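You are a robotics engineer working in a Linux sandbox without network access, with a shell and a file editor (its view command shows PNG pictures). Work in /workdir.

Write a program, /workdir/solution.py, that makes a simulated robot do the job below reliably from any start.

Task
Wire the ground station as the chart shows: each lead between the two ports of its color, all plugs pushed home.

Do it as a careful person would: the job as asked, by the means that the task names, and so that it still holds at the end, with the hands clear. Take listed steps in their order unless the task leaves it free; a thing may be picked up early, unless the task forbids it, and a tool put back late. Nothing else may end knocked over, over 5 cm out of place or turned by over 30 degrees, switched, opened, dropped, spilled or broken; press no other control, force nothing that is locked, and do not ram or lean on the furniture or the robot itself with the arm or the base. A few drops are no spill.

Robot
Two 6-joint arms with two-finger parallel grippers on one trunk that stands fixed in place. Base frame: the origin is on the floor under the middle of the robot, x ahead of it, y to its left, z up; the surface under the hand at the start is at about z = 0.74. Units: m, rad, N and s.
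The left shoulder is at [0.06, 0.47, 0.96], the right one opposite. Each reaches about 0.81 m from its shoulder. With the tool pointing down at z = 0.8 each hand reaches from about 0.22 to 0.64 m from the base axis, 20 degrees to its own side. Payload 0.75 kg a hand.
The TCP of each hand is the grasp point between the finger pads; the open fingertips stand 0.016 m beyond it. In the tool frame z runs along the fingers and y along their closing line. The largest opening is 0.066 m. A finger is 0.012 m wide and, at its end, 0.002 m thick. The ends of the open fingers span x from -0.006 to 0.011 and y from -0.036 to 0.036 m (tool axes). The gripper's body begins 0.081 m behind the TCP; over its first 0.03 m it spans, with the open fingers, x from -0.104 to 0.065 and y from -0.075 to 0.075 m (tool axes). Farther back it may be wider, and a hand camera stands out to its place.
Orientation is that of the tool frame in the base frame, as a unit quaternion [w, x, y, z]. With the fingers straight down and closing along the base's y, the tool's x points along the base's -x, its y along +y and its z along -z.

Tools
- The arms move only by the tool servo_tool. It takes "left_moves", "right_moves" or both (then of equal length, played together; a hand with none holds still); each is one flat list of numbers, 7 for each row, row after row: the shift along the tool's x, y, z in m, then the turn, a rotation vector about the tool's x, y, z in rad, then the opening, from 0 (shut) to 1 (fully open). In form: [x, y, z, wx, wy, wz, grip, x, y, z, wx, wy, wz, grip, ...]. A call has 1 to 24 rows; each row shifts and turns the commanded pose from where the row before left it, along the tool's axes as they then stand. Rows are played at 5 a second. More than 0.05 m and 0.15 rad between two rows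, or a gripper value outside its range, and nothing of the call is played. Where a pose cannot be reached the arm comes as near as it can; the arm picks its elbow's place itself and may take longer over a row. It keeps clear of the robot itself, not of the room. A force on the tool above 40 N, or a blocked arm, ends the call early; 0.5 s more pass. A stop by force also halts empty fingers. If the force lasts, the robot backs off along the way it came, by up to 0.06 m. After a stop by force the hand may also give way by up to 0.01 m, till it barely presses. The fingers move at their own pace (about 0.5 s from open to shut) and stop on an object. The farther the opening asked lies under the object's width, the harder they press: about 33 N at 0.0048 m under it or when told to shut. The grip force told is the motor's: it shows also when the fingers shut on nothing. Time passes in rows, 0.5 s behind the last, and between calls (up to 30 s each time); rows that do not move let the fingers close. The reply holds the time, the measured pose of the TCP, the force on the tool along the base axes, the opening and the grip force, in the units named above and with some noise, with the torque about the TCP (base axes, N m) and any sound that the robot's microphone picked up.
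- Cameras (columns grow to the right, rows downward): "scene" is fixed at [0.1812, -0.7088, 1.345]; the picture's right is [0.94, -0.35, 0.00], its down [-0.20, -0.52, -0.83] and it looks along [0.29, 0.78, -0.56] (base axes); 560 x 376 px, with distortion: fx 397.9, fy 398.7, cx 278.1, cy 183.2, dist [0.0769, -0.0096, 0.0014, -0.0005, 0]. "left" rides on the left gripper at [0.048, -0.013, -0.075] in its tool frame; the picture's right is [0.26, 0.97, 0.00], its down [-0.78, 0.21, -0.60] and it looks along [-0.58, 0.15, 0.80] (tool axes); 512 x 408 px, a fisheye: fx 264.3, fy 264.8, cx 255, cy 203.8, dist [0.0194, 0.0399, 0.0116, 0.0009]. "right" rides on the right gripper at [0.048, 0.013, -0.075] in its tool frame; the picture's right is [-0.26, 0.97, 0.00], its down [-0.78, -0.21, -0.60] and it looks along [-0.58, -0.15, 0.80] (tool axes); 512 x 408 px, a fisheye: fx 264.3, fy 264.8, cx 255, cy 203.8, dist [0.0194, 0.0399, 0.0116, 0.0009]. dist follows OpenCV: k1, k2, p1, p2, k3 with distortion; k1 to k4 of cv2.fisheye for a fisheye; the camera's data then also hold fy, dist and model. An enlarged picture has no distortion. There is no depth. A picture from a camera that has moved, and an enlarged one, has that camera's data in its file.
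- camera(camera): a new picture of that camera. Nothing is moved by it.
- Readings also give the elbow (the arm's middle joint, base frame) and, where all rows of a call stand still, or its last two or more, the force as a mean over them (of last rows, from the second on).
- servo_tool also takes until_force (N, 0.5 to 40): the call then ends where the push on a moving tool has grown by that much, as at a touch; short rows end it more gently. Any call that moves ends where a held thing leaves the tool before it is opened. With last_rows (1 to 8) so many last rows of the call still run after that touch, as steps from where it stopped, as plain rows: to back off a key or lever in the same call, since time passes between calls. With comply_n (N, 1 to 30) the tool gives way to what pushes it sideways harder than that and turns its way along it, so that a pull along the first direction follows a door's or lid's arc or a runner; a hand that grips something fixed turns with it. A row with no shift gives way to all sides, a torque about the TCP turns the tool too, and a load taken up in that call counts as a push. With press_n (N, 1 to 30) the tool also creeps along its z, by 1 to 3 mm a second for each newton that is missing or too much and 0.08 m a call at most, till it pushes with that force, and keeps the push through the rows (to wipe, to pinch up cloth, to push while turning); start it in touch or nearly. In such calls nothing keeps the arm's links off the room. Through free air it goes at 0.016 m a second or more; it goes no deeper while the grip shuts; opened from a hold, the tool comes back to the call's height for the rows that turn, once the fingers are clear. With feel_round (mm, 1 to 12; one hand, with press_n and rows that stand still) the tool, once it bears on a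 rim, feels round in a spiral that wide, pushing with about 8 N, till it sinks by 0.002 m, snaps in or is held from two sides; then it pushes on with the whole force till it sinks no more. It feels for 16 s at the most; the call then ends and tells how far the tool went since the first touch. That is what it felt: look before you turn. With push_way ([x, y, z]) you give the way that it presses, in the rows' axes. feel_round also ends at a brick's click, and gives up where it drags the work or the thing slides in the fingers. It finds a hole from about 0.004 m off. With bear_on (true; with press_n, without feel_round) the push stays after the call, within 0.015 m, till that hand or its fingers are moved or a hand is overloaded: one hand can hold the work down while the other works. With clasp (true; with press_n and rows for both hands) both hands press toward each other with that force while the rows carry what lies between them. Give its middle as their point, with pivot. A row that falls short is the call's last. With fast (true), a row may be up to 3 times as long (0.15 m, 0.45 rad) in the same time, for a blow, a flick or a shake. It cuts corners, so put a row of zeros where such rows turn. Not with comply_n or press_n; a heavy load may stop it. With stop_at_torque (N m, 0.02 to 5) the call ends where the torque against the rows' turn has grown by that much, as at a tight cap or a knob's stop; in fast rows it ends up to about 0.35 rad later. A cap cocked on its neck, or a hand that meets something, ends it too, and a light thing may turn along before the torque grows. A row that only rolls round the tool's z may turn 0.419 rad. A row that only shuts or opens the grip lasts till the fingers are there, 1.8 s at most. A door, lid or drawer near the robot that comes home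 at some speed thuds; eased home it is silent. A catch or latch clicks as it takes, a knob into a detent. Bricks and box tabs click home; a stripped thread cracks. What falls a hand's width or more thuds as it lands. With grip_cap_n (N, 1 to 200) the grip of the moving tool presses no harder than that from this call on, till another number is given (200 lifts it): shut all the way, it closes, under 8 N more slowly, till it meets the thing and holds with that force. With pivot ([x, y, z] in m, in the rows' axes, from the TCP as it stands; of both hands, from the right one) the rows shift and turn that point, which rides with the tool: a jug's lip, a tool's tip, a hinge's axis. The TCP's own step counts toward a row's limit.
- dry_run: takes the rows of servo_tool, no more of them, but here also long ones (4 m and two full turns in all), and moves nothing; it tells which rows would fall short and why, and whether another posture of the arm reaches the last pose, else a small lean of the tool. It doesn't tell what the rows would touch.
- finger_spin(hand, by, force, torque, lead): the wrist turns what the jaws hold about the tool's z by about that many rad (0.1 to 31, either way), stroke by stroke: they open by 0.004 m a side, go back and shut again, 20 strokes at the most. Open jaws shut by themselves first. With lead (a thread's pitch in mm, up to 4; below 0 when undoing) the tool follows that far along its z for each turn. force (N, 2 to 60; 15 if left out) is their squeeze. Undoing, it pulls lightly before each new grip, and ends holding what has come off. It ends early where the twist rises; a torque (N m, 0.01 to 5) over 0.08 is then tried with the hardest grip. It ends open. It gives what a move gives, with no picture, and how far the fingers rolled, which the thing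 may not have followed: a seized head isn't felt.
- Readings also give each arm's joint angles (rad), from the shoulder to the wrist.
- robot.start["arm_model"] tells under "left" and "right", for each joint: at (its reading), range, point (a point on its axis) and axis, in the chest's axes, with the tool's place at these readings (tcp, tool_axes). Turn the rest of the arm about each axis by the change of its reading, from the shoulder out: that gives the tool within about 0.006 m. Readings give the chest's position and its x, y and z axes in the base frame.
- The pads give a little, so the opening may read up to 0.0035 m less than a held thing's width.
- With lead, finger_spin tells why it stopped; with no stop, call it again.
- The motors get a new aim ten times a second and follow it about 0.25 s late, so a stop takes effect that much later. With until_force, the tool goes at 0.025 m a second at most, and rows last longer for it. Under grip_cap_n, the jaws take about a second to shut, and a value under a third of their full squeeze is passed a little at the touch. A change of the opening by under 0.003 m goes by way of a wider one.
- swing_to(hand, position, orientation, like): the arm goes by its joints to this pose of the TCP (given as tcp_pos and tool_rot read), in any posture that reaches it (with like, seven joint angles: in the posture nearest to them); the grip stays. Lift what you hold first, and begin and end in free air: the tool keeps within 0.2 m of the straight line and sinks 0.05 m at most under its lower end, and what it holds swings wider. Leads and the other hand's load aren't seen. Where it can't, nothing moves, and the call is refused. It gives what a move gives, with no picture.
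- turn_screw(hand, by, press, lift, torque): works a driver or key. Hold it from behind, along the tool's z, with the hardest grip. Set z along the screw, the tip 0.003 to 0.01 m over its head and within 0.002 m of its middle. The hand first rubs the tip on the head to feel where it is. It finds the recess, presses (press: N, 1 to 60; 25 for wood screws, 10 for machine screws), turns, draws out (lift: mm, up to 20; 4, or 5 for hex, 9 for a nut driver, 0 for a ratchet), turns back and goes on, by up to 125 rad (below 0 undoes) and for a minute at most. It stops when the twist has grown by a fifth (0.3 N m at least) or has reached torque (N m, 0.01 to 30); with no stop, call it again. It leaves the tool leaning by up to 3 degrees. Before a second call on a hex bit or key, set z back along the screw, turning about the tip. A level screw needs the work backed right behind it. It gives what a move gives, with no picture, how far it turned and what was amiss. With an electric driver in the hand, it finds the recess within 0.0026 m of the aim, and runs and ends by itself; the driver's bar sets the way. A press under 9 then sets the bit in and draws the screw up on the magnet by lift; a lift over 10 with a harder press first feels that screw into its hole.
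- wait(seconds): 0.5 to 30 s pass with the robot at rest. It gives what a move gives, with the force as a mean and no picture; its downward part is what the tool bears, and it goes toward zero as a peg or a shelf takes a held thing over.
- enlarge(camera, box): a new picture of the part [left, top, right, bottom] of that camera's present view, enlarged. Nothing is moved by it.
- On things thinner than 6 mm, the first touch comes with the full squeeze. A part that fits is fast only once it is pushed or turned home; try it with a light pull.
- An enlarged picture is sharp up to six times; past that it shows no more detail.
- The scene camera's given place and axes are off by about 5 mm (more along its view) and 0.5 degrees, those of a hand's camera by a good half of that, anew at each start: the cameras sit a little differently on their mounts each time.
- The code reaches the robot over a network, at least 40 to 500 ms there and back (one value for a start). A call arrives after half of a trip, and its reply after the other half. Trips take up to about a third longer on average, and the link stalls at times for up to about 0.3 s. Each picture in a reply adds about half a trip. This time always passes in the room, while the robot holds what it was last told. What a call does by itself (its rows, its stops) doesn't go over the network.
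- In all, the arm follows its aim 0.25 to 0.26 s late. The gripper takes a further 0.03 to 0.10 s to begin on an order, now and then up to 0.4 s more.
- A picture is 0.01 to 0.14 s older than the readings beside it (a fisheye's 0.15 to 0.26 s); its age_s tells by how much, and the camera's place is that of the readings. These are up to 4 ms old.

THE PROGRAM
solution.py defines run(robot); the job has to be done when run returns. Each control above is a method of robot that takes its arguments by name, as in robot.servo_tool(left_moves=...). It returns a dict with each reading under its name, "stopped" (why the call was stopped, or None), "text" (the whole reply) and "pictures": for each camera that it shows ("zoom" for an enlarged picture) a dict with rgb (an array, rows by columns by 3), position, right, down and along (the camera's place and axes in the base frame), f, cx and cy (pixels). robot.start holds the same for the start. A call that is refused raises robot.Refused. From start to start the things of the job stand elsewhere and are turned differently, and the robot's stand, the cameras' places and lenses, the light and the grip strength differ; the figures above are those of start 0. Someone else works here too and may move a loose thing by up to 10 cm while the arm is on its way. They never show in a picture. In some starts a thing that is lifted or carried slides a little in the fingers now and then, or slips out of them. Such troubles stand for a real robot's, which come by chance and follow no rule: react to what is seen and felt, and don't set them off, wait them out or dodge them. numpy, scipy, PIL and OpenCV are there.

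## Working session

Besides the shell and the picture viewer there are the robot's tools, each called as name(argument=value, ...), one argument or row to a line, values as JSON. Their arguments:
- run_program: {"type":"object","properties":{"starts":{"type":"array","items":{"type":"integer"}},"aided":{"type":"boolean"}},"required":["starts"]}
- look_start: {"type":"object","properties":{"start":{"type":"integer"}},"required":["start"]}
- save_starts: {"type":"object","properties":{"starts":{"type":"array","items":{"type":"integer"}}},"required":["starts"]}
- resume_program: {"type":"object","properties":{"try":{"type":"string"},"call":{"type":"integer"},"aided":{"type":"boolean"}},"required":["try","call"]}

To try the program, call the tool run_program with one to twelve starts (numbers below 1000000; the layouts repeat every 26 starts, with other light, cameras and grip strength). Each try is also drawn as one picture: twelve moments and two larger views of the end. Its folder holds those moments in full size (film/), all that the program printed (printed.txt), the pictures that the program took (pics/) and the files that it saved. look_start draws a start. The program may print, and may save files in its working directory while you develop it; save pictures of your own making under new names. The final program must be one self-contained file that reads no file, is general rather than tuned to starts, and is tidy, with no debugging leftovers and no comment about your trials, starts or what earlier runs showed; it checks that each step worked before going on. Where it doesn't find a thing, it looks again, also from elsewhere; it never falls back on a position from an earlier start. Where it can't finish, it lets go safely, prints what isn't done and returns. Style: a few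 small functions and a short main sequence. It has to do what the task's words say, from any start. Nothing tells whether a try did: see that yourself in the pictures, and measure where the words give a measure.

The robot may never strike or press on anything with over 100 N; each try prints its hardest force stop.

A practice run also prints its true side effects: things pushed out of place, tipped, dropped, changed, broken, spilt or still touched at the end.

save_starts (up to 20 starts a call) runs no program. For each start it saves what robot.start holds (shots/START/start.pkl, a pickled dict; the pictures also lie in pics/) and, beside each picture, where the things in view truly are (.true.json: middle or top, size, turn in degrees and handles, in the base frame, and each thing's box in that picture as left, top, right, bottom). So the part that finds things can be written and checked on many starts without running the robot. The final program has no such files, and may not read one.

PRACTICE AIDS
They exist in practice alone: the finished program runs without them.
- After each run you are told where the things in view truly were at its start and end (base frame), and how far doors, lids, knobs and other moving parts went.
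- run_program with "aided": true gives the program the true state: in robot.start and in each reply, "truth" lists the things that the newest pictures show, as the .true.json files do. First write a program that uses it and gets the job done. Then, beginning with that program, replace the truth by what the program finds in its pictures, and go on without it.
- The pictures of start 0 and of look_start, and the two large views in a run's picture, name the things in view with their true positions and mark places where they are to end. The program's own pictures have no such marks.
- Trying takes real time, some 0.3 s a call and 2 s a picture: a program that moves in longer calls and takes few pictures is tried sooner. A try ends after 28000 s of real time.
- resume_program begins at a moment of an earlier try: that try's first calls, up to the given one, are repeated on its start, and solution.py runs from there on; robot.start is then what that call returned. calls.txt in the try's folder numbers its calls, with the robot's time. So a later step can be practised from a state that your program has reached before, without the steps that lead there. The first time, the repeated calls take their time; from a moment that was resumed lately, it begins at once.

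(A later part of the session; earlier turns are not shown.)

```bash
cd /workdir && sed -n 1,300p src/f_work.py
```

```text
# ---------------------------------------------------------------- the work

@dataclass
class Port:
    box: str
    label: str
    colour: str
    place: np.ndarray
    views: dict = field(default_factory=dict)  # for each arm that reaches it: place, skew and attitude, as that arm has them
    release: tuple = None  # once a plug was let go in it: the arm that did so, and its pose
    rise: float = None  # how high the label showed over that plug when it had just been pushed home
    filled: bool = False
    home: bool = False
    tries: int = 0
    failures: int = 0  # since the lead was last dragged
    dragged: bool = False
    holds: list = field(default_factory=list)  # the places where the lead was to be taken for a drag


@dataclass
class Step:
    """A plug to put into its port; or, with an attitude and an end, a bit of its cable to drag there."""
    port: Port
    arm: Arm
    spot: Spot
    rot: np.ndarray = None
    end: np.ndarray = None


def find_boxes(arms):
    """The rough middle of each box's front, from views along the desk."""
    best = {box: (0.0, None) for box in CHART}
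    for x, rise, first in ((0.34, 0.14, 0.3), (0.3, 0.12, 0.36), (0.36, 0.16, 0.33)):
        for arm in arms:
            for y in np.arange(first, -0.01, -0.12) * arm.sign:
                arm.move((x, y, DESK + rise), attitude(0, 0, 20))
                found = spot_faces(arm.look(np.array([x + 0.2, y, DESK + PORT_HEIGHT]), 130))
                best = {box: max(best[box], found[box], key=lambda match: match[0]) for box in CHART}
            arm.park()
        if all(score > 0.55 for score, _ in best.values()):
            break
    return {box: middle for box, (score, middle) in best.items() if score > 0.5}


def plugging_attitude(arm, box, middle):
    """The hand leans sideways to keep the wrist bent and in range, but only a little where it has to clear the tall box."""
    lean = np.interp(arm.sign * middle[1], (-0.01, 0.12, 0.18, 0.33), (-20, 0, 0, 15))
    return attitude(0, arm.sign * (np.clip(lean, -6, 6) if box == "MONITOR" else lean))


def measure_box(arm, box, middle, rot):
    """The middle and the skew of a box's front, as the arm has them where it will line a plug up."""
    for back, aside in ((0.11, 0), (0.13, 0), (0.12, 0.015), (0.12, -0.015)):
        arm.move((middle[0] - back, middle[1] + aside, DESK + 0.08), rot)
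        score, rough = spot_faces(arm.look(middle, 110))[box]
        if score > 0.45:
            arm.move(rough - 0.055 * X - rot @ HELD * (0, 1, 1), rot, step=0.02)
            view = arm.look(rough, 135)
            score, seen, skew = fit_face(view, box, spot_faces(view, 0.11)[box][1])
            NOTE('box', box=box, arm=arm.side, score=score, seen=seen, rough=(seen - rough) * 1000, skew=np.degrees(turn_between(np.eye(3), skew)))
            place = arm.pos + skew.T @ (seen - arm.pos)
            arm.move(arm.aim[0] + (-0.05, 0, 0.02))
            if score > 0.6:
                return place, skew
    return None


def survey(arms):
    """All ports, each measured by the arms that can plug into it."""
    boxes = find_boxes(arms)
    offsets = (Y * PORT_SPACING / 2, -Y * PORT_SPACING / 2)
    ports = {box: [Port(box, *marking, middle + offset) for marking, offset in zip(CHART[box], offsets)]
             for box, middle in boxes.items()}
    for arm in arms:
        for box, middle in sorted(boxes.items(), key=lambda item: -arm.sign * item[1][1]):
            rot = plugging_attitude(arm, box, middle)
            in_reach = [arm.reaches(port.place - BODY_LENGTH / 2 * X - rot @ HELD, rot) for port in ports[box]]
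            measured = measure_box(arm, box, middle, rot) if any(in_reach) else None
            for port, offset, reached in zip(ports[box], offsets, in_reach):
                if measured and reached:
                    port.place = measured[0] + offset
                    port.views[arm] = port.place, measured[1], rot
        arm.park()
    return [port for pair in ports.values() for port in pair if port.views]


def look_over(arm, ports, shift):
    """Maps of an arm's side of the desk."""
    (front, middle, _), desks = np.mean([port.place for port in ports], axis=0), []
    for x, y, pitch in ((0.29, 0.25, 0), (0.35, 0.27, 15), (0.31, 0.08, 5)):
        outward = np.clip(middle * arm.sign + y + shift[1], -0.02, 0.4)
        arm.move((x + shift[0], outward * arm.sign, DESK + 0.23 + shift[2]), attitude(0, 0, pitch))
        desks.append(DeskMap(arm.look(), np.array([front - 0.17, arm.pos[1]]), (0.21, 0.24)))
    arm.park()
    return desks


def lies_loose(spot, ports):
    """Whether a spot lies before the boxes, and is not the image of a plug that is already in."""
    camera = spot.seen_in.view.place
    seated = np.array([port.place - back * X for port in ports if port.filled and port.colour == spot.colour
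                       for back in (0.013, 0.05)]).reshape(-1, 3)
    images = camera + (seated - camera) * (camera[2] - spot.centre[2]) / (camera[2] - seated[:, 2:])
    return spot.centre[0] < ports[0].place[0] + 0.025 and all(distance(images, spot.centre) > 0.04)


def port_for(plug, plugs, ports):
    """Of the free ports of a plug's colour, the one toward which it lies, given that the lead's other plug needs the other."""
    def gap(plug, port):
        return (port.place - plug.centre - 0.3 * plug.axis)[1] ** 2

    partners = [other for other in plugs if other.colour == plug.colour and other is not plug]
    return min((port for port in ports if port.colour == plug.colour and not port.filled),
               key=lambda port: gap(plug, port) - sum(gap(other, port) for other in partners[:1]))


def loose_plugs(desks, ports):
    """The plugs that are still to go in, each from the view that was nearest to it."""
    wanted, plugs = sorted({port.colour for port in ports if not port.filled}), []
    found = [plug for desk in sum(desks.values(), []) for colour in wanted for plug in desk.plugs(colour) if lies_loose(plug, ports)]
    for plug in sorted(found, key=lambda plug: distance(plug.centre, plug.seen_in.view.place)):
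        if all(other.colour != plug.colour or distance(other.centre, plug.centre) > 0.06 for other in plugs):
            plugs.append(plug)
    return [replace(plug, port=port_for(plug, plugs, ports)) for plug in plugs]


def cable_ends(desks, ports, colours):
    """For the leads of these colours, the bit of cable that lies farthest from their ports."""
    for colour in colours:
        anchor = max((port for port in ports if port.colour == colour), key=lambda port: port.filled).place
        bits = [bit for desk in sum(desks.values(), []) for bit in desk.cable(colour, anchor)
                if bit.centre[0] < anchor[0] - 0.01 and distance(bit.centre, anchor) < CABLE_LENGTH + 0.08]
        if bits:
            end = max(bits, key=lambda bit: distance(bit.centre, anchor))
            yield replace(end, port=port_for(end, [], ports))


def keeps_clear(pos, rot, ports):
    """Whether the hand stays off the boxes, and off the desk beside their row, where other things may stand."""
    x, y, z = (pos + CORNERS @ rot.T).T
    row, tall = [port.place[1] for port in ports], [port.place[1] for port in ports if port.box == "MONITOR"]
    front = min(ports, key=lambda port: abs(port.place[1] - pos[1])).place[0]
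    on_box = (x > front - 0.012) & (z < DESK + np.where((np.abs(y[:, None] - tall) < 0.075).any(1), TALL_BOX, LOW_BOX))
    beside = (x > front - 0.175) & (z < DESK + SMALL_THING) & ((y > max(row) + 0.11) | (y < min(row) - 0.11))
    return not any(on_box | beside)


def grasp_attitude(arm, spot, ports, most_slant):
    """How the arm can take hold of a spot, slanted to it as little as the boxes and its reach allow; None if it cannot."""
    heading, slope = np.degrees([np.arctan2(spot.axis[1], spot.axis[0]), np.arcsin(spot.axis[2])])
    if any(port.filled and distance(port.place - 0.02 * X, spot.centre) < 0.075 for port in ports):
        return None
    for slant in sorted(np.arange(-most_slant, most_slant + 1, 10), key=abs):
        rot = attitude(heading + slant, 0, PITCH + np.clip(slope, -12, 12))
        pos = spot.centre - rot @ HELD
        if abs(heading + slant) < 150 and keeps_clear(pos, rot, ports) and arm.reaches(pos, rot):
            return rot
    return None


def hover(arm, spot, rot, locate):
    """Brings the hand over a spot, and finds the spot and how to take it anew in the view from there or from a little aside."""
    arm.opening = NARROW
    for aside in (0, 0.025, -0.025, 0):
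        pos = spot.centre - rot @ HELD + aside * rot[:, 1]
        arm.move(pos - 0.1 * rot[:, 2] if arm.reaches(pos - 0.1 * rot[:, 2], rot) else pos + 0.06 * Z, rot)
        nearer, turned = locate(DeskMap(arm.look(), spot.centre, (0.14, 0.14)), spot)
        if turned is not None:
            if distance(nearer.centre, spot.centre) < 0.04:
                return nearer, turned
            spot, rot = nearer, turned
    raise Trouble(f"the {spot.colour} lead did not lie to hand where it had been seen")


def close_on(arm, spot, rot):
    """Lowers the fingers on both sides of a spot till their tips rest on the desk, shuts them and lifts it."""
    pos, up = spot.centre - rot @ HELD, rot @ UP
    arm.opening = spot.room + 0.014 * np.linalg.norm(np.cross(spot.axis, rot @ FORWARD))
    arm.settle(pos + 0.012 * up, rot, 0.0012)
    arm.nudge(pos + 0.004 * up, rot, learn=False)
    lag = arm.pos - arm.aim[0]
    for _ in range(12):
        arm.move(arm.aim[0] - 0.002 * up)
        NOTE('  down', at=np.array([FORWARD, Y, UP]) @ rot.T @ (arm.pos - pos) * 1000, turn=np.degrees(turn_between(rot, arm.rot)), F=np.array(STATE['moved'][arm.side + '_wrist_force']))
        pressed = (arm.pos - arm.aim[0] - lag) @ up
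        if pressed > 0.0035:
            arm.move(arm.aim[0] + (pressed - 0.001) * up)
            break
    arm.grip(0)
    arm.grip(0)
    NOTE(' shut', at=np.array([FORWARD, Y, UP]) @ rot.T @ (arm.pos - pos) * 1000, slant=float(np.degrees(np.arcsin(np.cross(spot.axis, rot @ FORWARD)[2]))), w=arm.width * 1000)
    arm.move(arm.aim[0] + 0.04 * up - 0.015 * rot @ FORWARD, step=0.015)
    if arm.width < 0.0008:
        raise Trouble(f"the fingers missed the {spot.colour} lead")


def held_plug(arm, colour, view, slack=0.0):
    """The plug in the fingers, as the hand's camera has it. The slack allows for its having slid a little."""
    guess = Spot(colour, arm.pos + arm.rot @ HELD, arm.rot @ FORWARD)
    plug = fit_body(view, guess) if 0.008 < arm.width < 0.015 else None
    if plug is None or distance(plug.centre, guess.centre) > 0.016:
        raise Trouble(f"the {colour} plug is not in the fingers")
    ahead, _, above = np.array([FORWARD, Y, UP]) @ arm.rot.T @ (plug.centre - guess.centre)
    if max(ahead - 0.009, -ahead - 0.007, -above - 0.0045) > slack or plug.axis @ guess.axis < np.cos(np.radians(15)):
        raise Trouble(f"the {colour} plug sits badly in the fingers")
    return plug


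def pick_up(arm, plug, ports):
    def locate(desk, plug):
        nearer = min(desk.plugs(plug.colour), key=lambda other: distance(other.centre, plug.centre), default=None)
        return nearer, nearer and grasp_attitude(arm, nearer, ports, 40)

    plug, rot = hover(arm, plug, grasp_attitude(arm, plug, ports, 40), locate)
    arm.opening = NARROW + 0.014 * np.linalg.norm(np.cross(plug.axis, rot @ FORWARD))
    arm.move(plug.centre - rot @ HELD + 0.032 * rot @ UP, rot)
    for attempt in range(4):
        nearer = fit_body(arm.look(plug.centre, 70), plug)
        rot = nearer and grasp_attitude(arm, nearer, ports, 40)
        if rot is None:
            raise Trouble(f"from close by, the {plug.colour} plug did not lie to hand")
        agreed, plug = attempt and distance(nearer.centre, plug.centre) < 0.005, nearer
        if agreed:
            break
        arm.settle(plug.centre - rot @ HELD + 0.016 * rot @ UP, rot, 0.002)
    close_on(arm, plug, rot)
    held_plug(arm, plug.colour, arm.look(arm.pos + arm.rot @ HELD, 60))


def line_up(arm, port, rot):
    """Holds the plug before its port, a little aside so that the hole shows between the fingers.
    Returns the tool's pose for the pin to touch the hole, pointing straight in."""
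    place, skew, _ = port.views[arm]
    pin, camera = BODY_LENGTH / 2 + PIN_LENGTH[port.colour], arm.mount[0] + arm.mount_error
    goal = place - pin * X - rot @ HELD
    for attempt in range(5):
        stand_off = (camera[1] + (0.008 - 0.001 * attempt) * arm.sign) * rot[:, 1] - (0.018 + 0.002 * attempt) * X
        arm.move(goal + stand_off - 0.01 * X, rot)
        arm.settle(goal + stand_off, rot, 0.002)
        view = arm.look(arm.pos + arm.rot @ (HELD + 0.012 * FORWARD), 60)
        plug = held_plug(arm, port.colour, view, slack=0.003)
        score, hole = find_mark(view, port.box, HOLE_RADIUS[port.colour], arm.pos + skew @ (place - arm.pos), skew, 0.008)
        if score > 0.55:
            place = arm.pos + skew.T @ (hole - arm.pos)
        correction = turn(np.cross(plug.axis, skew @ X))
        rot, goal = correction @ arm.rot, place - skew.T @ correction @ (plug.centre + pin * plug.axis - arm.pos)
        NOTE('line', score=score, turn=np.degrees(turn_between(arm.rot, rot)), off=(goal + stand_off - arm.pos) * 1000, hole=(place - port.views[arm][0]) * 1000)
        if score > 0.55 and plug.axis @ skew @ X > np.cos(np.radians(2.5)) and distance(goal + stand_off, arm.pos) < 0.009:
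            return goal, rot
    raise Trouble(f"the port {port.box} {port.label} did not show in front of the plug")


def push_home(arm, goal, rot, colour):
    """Feeds the pin into the hole in short steps, pushing harder where it sticks. Tells whether the plug snapped in."""
    push = 0.0
    while True:
        depth, snapped = arm.pos[0] - goal[0], "snap" in arm.heard
        if not snapped and (push > (25 if depth > 0.003 else 9) or arm.force > 32 or depth > PIN_LENGTH[colour] + 0.009):
            return False
        arm.nudge(goal + (depth + 0.0025) * X, rot, learn=False, push=push)
        NOTE('push', err=(arm.pos - goal) * 1000, push=push, colour=colour)
        if snapped:
            return True
        push += 2.5 * (arm.pos[0] - goal[0] < depth + 0.0012)


def let_go(arm, port):
    arm.move(arm.pos, arm.rot)
    arm.grip(NARROW)
    port.release, port.rise = (arm, arm.pos, arm.rot), None


def inspect(port):
    """Looks whether a plug is in the port, and by its place under the port's label whether it is home. Returns the plug."""
    arm, pos, rot = port.release
    guess, skew = Spot(port.colour, pos + rot @ HELD, rot @ FORWARD), port.views[arm][1]
    for shift in (-0.012 * X, 0.01 * Z - 0.012 * X, -0.022 * X):
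        arm.move(pos + 0.035 * rot @ UP + shift, rot, step=0.015)
        arm.opening = WIDE
        view = arm.look(guess.centre + 0.01 * X + 0.005 * Z, 75)
        plug = fit_body(view, guess)
        port.filled = port.home = plug is not None and distance(plug.centre, guess.centre) < 0.016
        NOTE('seated', port=port.box + port.label, off=plug and (plug.centre - guess.centre) * 1000)
        if port.filled:
            label = plug.centre + BODY_LENGTH / 2 * plug.axis + LABEL_RISE * skew @ Z
            score, seen = find_mark(view, port.box, port.label, label, skew, 0.008)
            NOTE('label', score=score, rise=(seen - label) @ skew * 1000)
            if score > 0.5:
                rise = (seen - label) @ skew @ Z
                port.rise = min(rise, 0.0004) if port.rise is None else port.rise
                port.home = rise < port.rise + 0.0005
                break
    return plug


def secure(port):
    """Checks the plug in a port. If it stands out, takes it again and pushes it home."""
    plug = inspect(port)
    for _ in range(2):
```

```bash
cd /workdir && sed -n 300,560p src/f_work.py; cat src/z_hook.py
```

```text
    for _ in range(2):
        if port.filled and not port.home:
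            arm, _, rot = port.release
            arm.opening = NARROW
            for height in (0.02, 0.008, 0):
                arm.settle(plug.centre - rot @ HELD + height * rot @ UP, rot, 0.001)
            arm.grip(0)
            NOTE('again', w=arm.width * 1000)
            push_home(arm, arm.pos - 0.006 * X, rot, port.colour)
            let_go(arm, port)
            plug = inspect(port)


def plug_in(arm, port):
    """Carries the held plug to its port and pushes it home. After a miss it backs off, looks again and aims a little aside."""
    place, _, rot = port.views[arm]
    arm.move((min(arm.aim[0][0], place[0] - 0.11), arm.aim[0][1], CARRY_HEIGHT))
    arm.move((place[0] - 0.11, place[1], CARRY_HEIGHT), rot)
    for offset in (0 * Z, 0 * Z, -Z, Z, Y, -Y):
        goal, rot = line_up(arm, port, rot)
        for short in (0.011, 0.008, 0.005, 0.002):
            arm.nudge(goal + 0.002 * offset - short * X, rot)
        NOTE('before', err=(arm.pos - goal) * 1000, colour=port.colour)
        if push_home(arm, goal + 0.002 * offset, rot, port.colour):
            let_go(arm, port)
            secure(port)
            break
        arm.move(goal - 0.02 * X, rot, step=0.008)
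    if not port.filled:
        raise Trouble(f"the {port.colour} plug did not snap into {port.box} {port.label}")


def check_all(arms, ports):
    """Looks at every plug once more, and counts a port as free if its plug has come out."""
    for arm in arms:
        own = [port for port in ports if port.release and port.release[0] is arm]
        for port in own:
            _, pos, rot = port.release
            arm.move(pos + (-0.06, 0, 0.055), rot)
            secure(port)
            arm.move(pos + (-0.06, 0, 0.055))
        if own:
            arm.park()


def pinned_length(plug, ports):
    """How far behind a plug a wired lead lies across its cable that it would pull out on the way to its port; else 0."""
    lengths, goal = [], plug.port.place
    for colour in set(TINT) - {port.colour for port in ports if not port.filled}:
        if sum(distance(port.place, goal) for port in ports if port.colour == colour) > CABLE_LENGTH + 0.05:
            lengths += [distance(point, plug.centre) for point in plug.seen_in.crossings(plug.colour, colour)
                        if (point - plug.centre)[1] * (point - goal)[1] < 0]
    return max((length for length in lengths if length < 0.15), default=0.0)


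def hemmed_in(plug, ports):
    """Whether a neighbour is in the way of taking a plug: one whose own plug it would lever out, or any once a try failed."""
    neighbours = plug.seen_in.neighbours(plug)
    return any(plug.port.failures or port.filled and distance(port.place, plug.centre) < 0.17
               for port in ports if port.colour in neighbours)


def holds(arm, desk, near, ports, most_slant):
    """The free bits of a cable on the desk that the arm can take, with attitudes; near and roomy ones first."""
    seated = [port.place for port in ports if port.filled and port.colour == near.colour]
    bits = [replace(bit, room=TIGHT if desk.neighbours(bit, 0.035, 0.02) else NARROW) for bit in desk.cable(near.colour, near.centre)
            if all(distance(place, bit.centre) > 0.17 for place in seated) and not desk.neighbours(bit, 0.02, 0.011)]
    for bit in sorted(bits, key=lambda bit: distance(bit.centre, near.centre) + 0.06 * (bit.room == TIGHT)):
        for way in sorted((1, -1), key=lambda way: -way * bit.axis @ near.axis):
            spot = replace(bit, axis=way * bit.axis)
            rot = grasp_attitude(arm, spot, ports, most_slant)
            if rot is not None:
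                yield spot, rot


def drag_cost(step, plug, desks, ports):
    """How poor a choice a drag is. The cable leaves the fingers straight and then trails behind."""
    port, spot, end = step.port, step.spot, step.end
    length, trailing = distance(spot.centre, plug.centre), unit(plug.centre - end)
    directness = spot.axis @ unit(plug.centre - spot.centre)
    straight = np.sign(directness) * step.rot @ FORWARD
    rest = CABLE_LENGTH - 1.2 * length if abs(directness) > 0.7 else 0
    taut = any(distance(end, other.place) > max(distance(spot.centre, other.place), rest)
               for other in ports if other.filled and other.colour == plug.colour)
    if taut or trailing @ straight < 0 or distance(end, plug.centre) < length + 0.05:
        return np.inf
    way = unit(0.05 * straight + (length - 0.04) * trailing)
    drawn = replace(plug, centre=end + (length + 0.015) * way, axis=way)
    cost = length + distance(end, spot.centre) + 0.15 * np.linalg.norm(np.cross(spot.axis, straight))
    cost += 0.5 * (1 - abs(directness)) + 0.15 * (spot.room == TIGHT)
    cost += 0.3 * sum(distance(spot.centre, place) < 0.02 for place in port.holds)
    cost += 0.3 * any(desk.neighbours(drawn, half_width=0.025) for desk in sum(desks.values(), []))
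    cost += 3 * max(0, drawn.centre[0] - (port.place[0] - 0.11)) + 10 * max(0, NEAR_EDGE - min(end[0], drawn.centre[0]))
    if arm_for(drawn, ports, 0) is None:
        cost += 1 + 4 * distance(drawn.centre, port.place - 0.17 * X)
    return cost


def plan_drag(plug, desks, ports, bold):
    """The best drag that brings a plug to hand; None if there is none."""
    ends = [np.array([x, y, plug.centre[2]]) for x, y in product(np.arange(0.27, 0.43, 0.03), np.arange(-0.36, 0.37, 0.04))]
    port, least, steps = plug.port, max(0.045, pinned_length(plug, ports)), []
    for arm in desks:
        for desk in desks[arm]:
            usable = ((spot, rot) for spot, rot in holds(arm, desk, plug, ports, 50)
                      if distance(spot.centre, plug.centre) > least and (spot.room > TIGHT or bold or port.failures))
            steps += [Step(port, arm, spot, rot, end) for spot, rot in islice(usable, 0, 22, 7) for end in ends
                      if arm.reaches(end - rot @ HELD, rot) and keeps_clear(end - rot @ HELD, rot, ports)]
    costs = [drag_cost(step, plug, desks, ports) for step in steps]
    NOTE('plan', cost=float(min(costs, default=np.inf)), n=len(steps))
    return steps[np.argmin(costs)] if min(costs, default=np.inf) < np.inf else None


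def drag(arm, planned, rot, end, ports):
    """Takes a lead by its cable, near the planned spot, and drags it along the desk."""
    def locate(desk, spot):
        near = ((bit, rot) for bit, rot in holds(arm, desk, spot, ports, 60) if distance(bit.centre, planned.centre) < 0.055)
        return next(near, (None, None))

    spot, rot = hover(arm, planned, rot, locate)
    for height in (0.032, 0.018):
        arm.move(spot.centre - rot @ HELD + height * Z, rot)
        spot, rot = locate(DeskMap(arm.look(), spot.centre, (0.05, 0.05)), spot)
        if rot is None:
            raise Trouble(f"from close by, the {planned.colour} cable did not lie to hand")
    close_on(arm, replace(spot, centre=spot.centre + 0.004 * rot @ FORWARD), rot)
    arm.move((*(end - rot @ HELD)[:2], DESK + 0.045), step=0.015)
    NOTE('dragged', w=arm.width * 1000, room=spot.room * 1000)


def withdraw(arm, ports):
    """Lays down whatever the fingers hold, clear of the boxes, and parks the arm."""
    for _ in range(3):
        try:
            if arm.opening == 0 and arm.width > 0.0008:
                clear = min(arm.pos[0], ports[0].place[0] - 0.11)
                arm.move((clear, *arm.pos[1:]), arm.rot, step=0.015)
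                arm.nudge(np.array([clear, arm.pos[1], DESK + 0.027]), attitude(angles_of(arm.rot)[0], 0), learn=False)
            arm.grip(arm.opening or NARROW)
            return arm.park()
        except Trouble as trouble:
            print(trouble)
            arm.opening = NARROW


def arm_for(plug, ports, most_slant=20):
    """The arm that reaches a plug's port and can take the plug most squarely; None if there is none."""
    arms = sorted(plug.port.views, key=lambda arm: distance(arm.shoulder, plug.centre))
    return next((arm for slant in range(0, most_slant + 1, 10) for arm in arms
                 if grasp_attitude(arm, plug, ports, slant) is not None), None)


def goes_first(plug, plugs, ports):
    """Of a lead's two loose plugs, the one nearer to its port goes first; it then draws the other along."""
    def way(plug):
        return abs(plug.port.place[1] - plug.centre[1]) + 0.05 * plug.port.failures

    ways = [way(other) for other in plugs if other.colour == plug.colour and other is not plug]
    return way(plug) <= min(ways, default=0.15) or any(port.filled for port in ports if port.colour == plug.colour)


def urgency(plug, plugs, ports):
    """Leads near the boxes come first, before cables hang over them, and so does one that is half wired or was just dragged."""
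    ahead = max(other.centre[0] for other in plugs if other.colour == plug.colour) + 0.03 * (arm_for(plug, ports) is None)
    begun = any(port.filled for port in ports if port.colour == plug.colour)
    return ahead + 0.1 * begun + 0.15 * plug.port.dragged - 0.03 * plug.port.tries - 0.04 * bool(plug.seen_in.neighbours(plug))


def plan_step(plug, desks, ports, bold):
    """Plugging a plug in, or a drag to a better place if it does not lie free to hand; None if neither can be done."""
    port, arm = plug.port, arm_for(plug, ports)
    pinned = pinned_length(plug, ports) > 0 and len(port.holds) < 6
    hemmed = hemmed_in(plug, ports) and len(port.holds) < 3
    NOTE('handle', colour=plug.colour, at=plug.centre, port=port.box + port.label, arm=arm and arm.side, bold=bold, crowded=hemmed, pinned=float(pinned_length(plug, ports)), near=','.join(plug.seen_in.neighbours(plug)))
    step = plan_drag(plug, desks, ports, bold) if arm is None or pinned or hemmed or port.failures % 3 == 2 else None
    return step or (Step(port, arm, plug) if arm and (bold or not pinned) else None)


def best_step(plugs, desks, ports, bold):
    """The most urgent step that can be done. When bold, also one that had better wait, or a drag of a lead whose plug is hidden."""
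    ready = sorted((plug for plug in plugs if bold or goes_first(plug, plugs, ports)),
                   key=lambda plug: (urgency(plug, plugs, ports), goes_first(plug, plugs, ports)), reverse=True)
    hidden = {port.colour for port in ports if bold and not port.filled} - {plug.colour for plug in plugs}
    steps = chain((plan_step(plug, desks, ports, bold) for plug in ready),
                  (plan_drag(bit, desks, ports, bold) for bit in cable_ends(desks, ports, sorted(hidden))))
    return next(filter(None, steps), None)


def next_step(arms, ports):
    """Looks at the desk, from more places while a plug is missing or no step offers itself, and chooses what to do."""
    desks = {arm: [] for arm in arms}
    for shift in LOOK_SHIFTS:
        for arm in arms:
            desks[arm] += look_over(arm, ports, shift)
        plugs = loose_plugs(desks, ports)
        NOTE('plugs', seen=len(plugs), free=sum(not port.filled for port in ports))
        step = best_step(plugs, desks, ports, bold=False)
        if step and len(plugs) >= sum(not port.filled for port in ports):
            break
    return step or best_step(plugs, desks, ports, bold=True)


def carry_out(step, ports):
    """Does a step and keeps count of how it went."""
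    port, arm = step.port, step.arm
    port.tries += 1
    try:
        if step.end is None:
            pick_up(arm, step.spot, ports)
            plug_in(arm, port)
        else:
            port.holds.append(step.spot.centre)
            NOTE('tug', arm=arm.side, at=step.spot.centre, angles=angles_of(step.rot), end=step.end, room=step.spot.room * 1000)
            drag(arm, step.spot, step.rot, step.end, ports)
            port.dragged, port.failures = True, 0
    except Trouble as trouble:
        print(trouble)
        port.failures += 1
    withdraw(arm, ports)


def wire(arms, ports):
    """Does step after step, till all plugs are seen to be in."""
    idle = 0
    for _ in range(MOST_ROUNDS):
        try:
            step = next_step(arms, ports)
            if step:
                carry_out(step, ports)
            if not (step and step.port.filled) or all(port.filled for port in ports):
                check_all(arms, ports)
            idle = 0 if step else idle + 1
            if idle > 2 or all(port.filled for port in ports):
                return
        except Trouble as trouble:
            print(trouble)
            for arm in arms:
                withdraw(arm, ports)
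    check_all(arms, ports)


def run(robot):
    arms, ports = [Arm(robot, side) for side in ("left", "right")], []
    try:
        for arm in arms:
            arm.calibrate()
            arm.park()
        ports = survey(arms)
        if ports:
            wire(arms, ports)
    except Trouble as trouble:
        print(trouble)
        for arm in arms:
            withdraw(arm, ports)
    done = {(port.box, port.label) for port in ports if port.home}
    missing = [f"{box} {label}" for box in CHART for label, _ in CHART[box] if (box, label) not in done]
    print("Not pushed home: " + ", ".join(missing) if missing else "All eight plugs are home.")


# ======================================================== development hooks
import pickle, sys, traceback
np.set_printoptions(precision=3, suppress=True, linewidth=200)
MOST_ROUNDS = 26
LOG, STATE = [], dict(calls=0, reply=None, moved=None, arm=None)
def fmt(v):
    if isinstance(v, np.ndarray): return '[' + ' '.join(f'{x:.3f}' if np.abs(v).max() < 0.8 and np.abs(v).max() > 0.2 and len(v) == 3 and abs(v[2] - 0.76) < 0.06 else f'{x:.1f}' for x in v) + ']'
    return f'{v:.2f}' if isinstance(v, float) else str(v)
def true_plug(colour, pos):
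    t = [t for t in (STATE['reply'].get('truth') or []) if t['name'] == colour + ' plug']
    return min(t, key=lambda t: distance(np.array(t['centre']), pos), default=None)
def NOTE(tag, **k):
    extra = ''
    if tag in ('before', 'in', 'felt', 'push'):
        a, r = STATE['arm'], STATE['moved']; t = true_plug(k.pop('colour'), a.pos)
        extra = f" F{fmt(np.array(r[a.side + '_wrist_force']))} w{a.width * 1000:.1f} {r.get('heard') or ''}" + (f" true {t['centre']} {t['yaw']} {t['tilt']}" if t else '')
        if tag == 'felt': extra += ' | ' + ' '.join(l for l in r['text'].split('\n') if ':' not in l or 'stop' in l or 'fe' in l[:3])[:300]
    _print(f"{STATE['calls']:4d}", tag, ' '.join(f'{n}={fmt(v)}' for n, v in k.items()) + extra, file=NOTES, flush=True)
NOTES, _print = open('notes.txt', 'w'), print
def print(*a):
    _print(*a, file=NOTES, flush=True)
    if str(a[0]).startswith(('All', 'Not')): _print(*a)
class Proxy:
    def __init__(self, robot): self._r = robot; self.start = robot.start; self.Refused = robot.Refused
    def __getattr__(self, name):
        f = getattr(self._r, name)
        def call(**k):
            r = f(**k); STATE['calls'] += 1; STATE['time'] = r.get('time'); STATE['reply'] = r
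            if name == 'servo_tool': STATE['moved'] = r
            else: STATE['pic'] = next(iter(r['pictures'].values()))
            return r
        return call
_look = Arm.look
def look(self, *a):
    v = _look(self, *a); STATE['arm'] = self
    LOG.append(dict(tag=sys._getframe(1).f_code.co_name, call=STATE['calls'], side=self.side, pic=STATE['pic'], balance=self.balance, truth=STATE['reply'].get('truth'), pos=self.pos, rot=self.rot, width=self.width, shift=self.rot @ self.mount_error))
    return v
Arm.look = look
_fit = fit_body
def fit_body(view, guess):
    p = _fit(view, guess); a = STATE['arm']; t = true_plug(guess.colour, guess.centre)
    LOG[-1].update(guess=(guess.colour, guess.centre, guess.axis), fit=p and (p.centre, p.axis))
    if p:
        B = np.array([FORWARD, Y, UP]) @ a.rot.T; ax = B @ p.axis
        NOTE('  fit', q=float(QUALITY[0]), tool=B @ (p.centre - a.pos - a.rot @ HELD) * 1000, yaw_pitch=np.degrees(ax[1:]), w=a.width * 1000, true=t and (t['centre'], t['yaw'], t['tilt']))
    else: NOTE('  fit failed', q=float(QUALITY[0]))
    return p
_run = run
def run(robot):
    try: _run(Proxy(robot))
    except Exception: traceback.print_exc(file=sys.stdout)
    finally:
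        for e in LOG: e['pic'] = dict(e['pic'], rgb=None, png=cv2.imencode('.png', e['pic']['rgb'])[1])
        pickle.dump(LOG, open('log.pkl', 'wb'))
```

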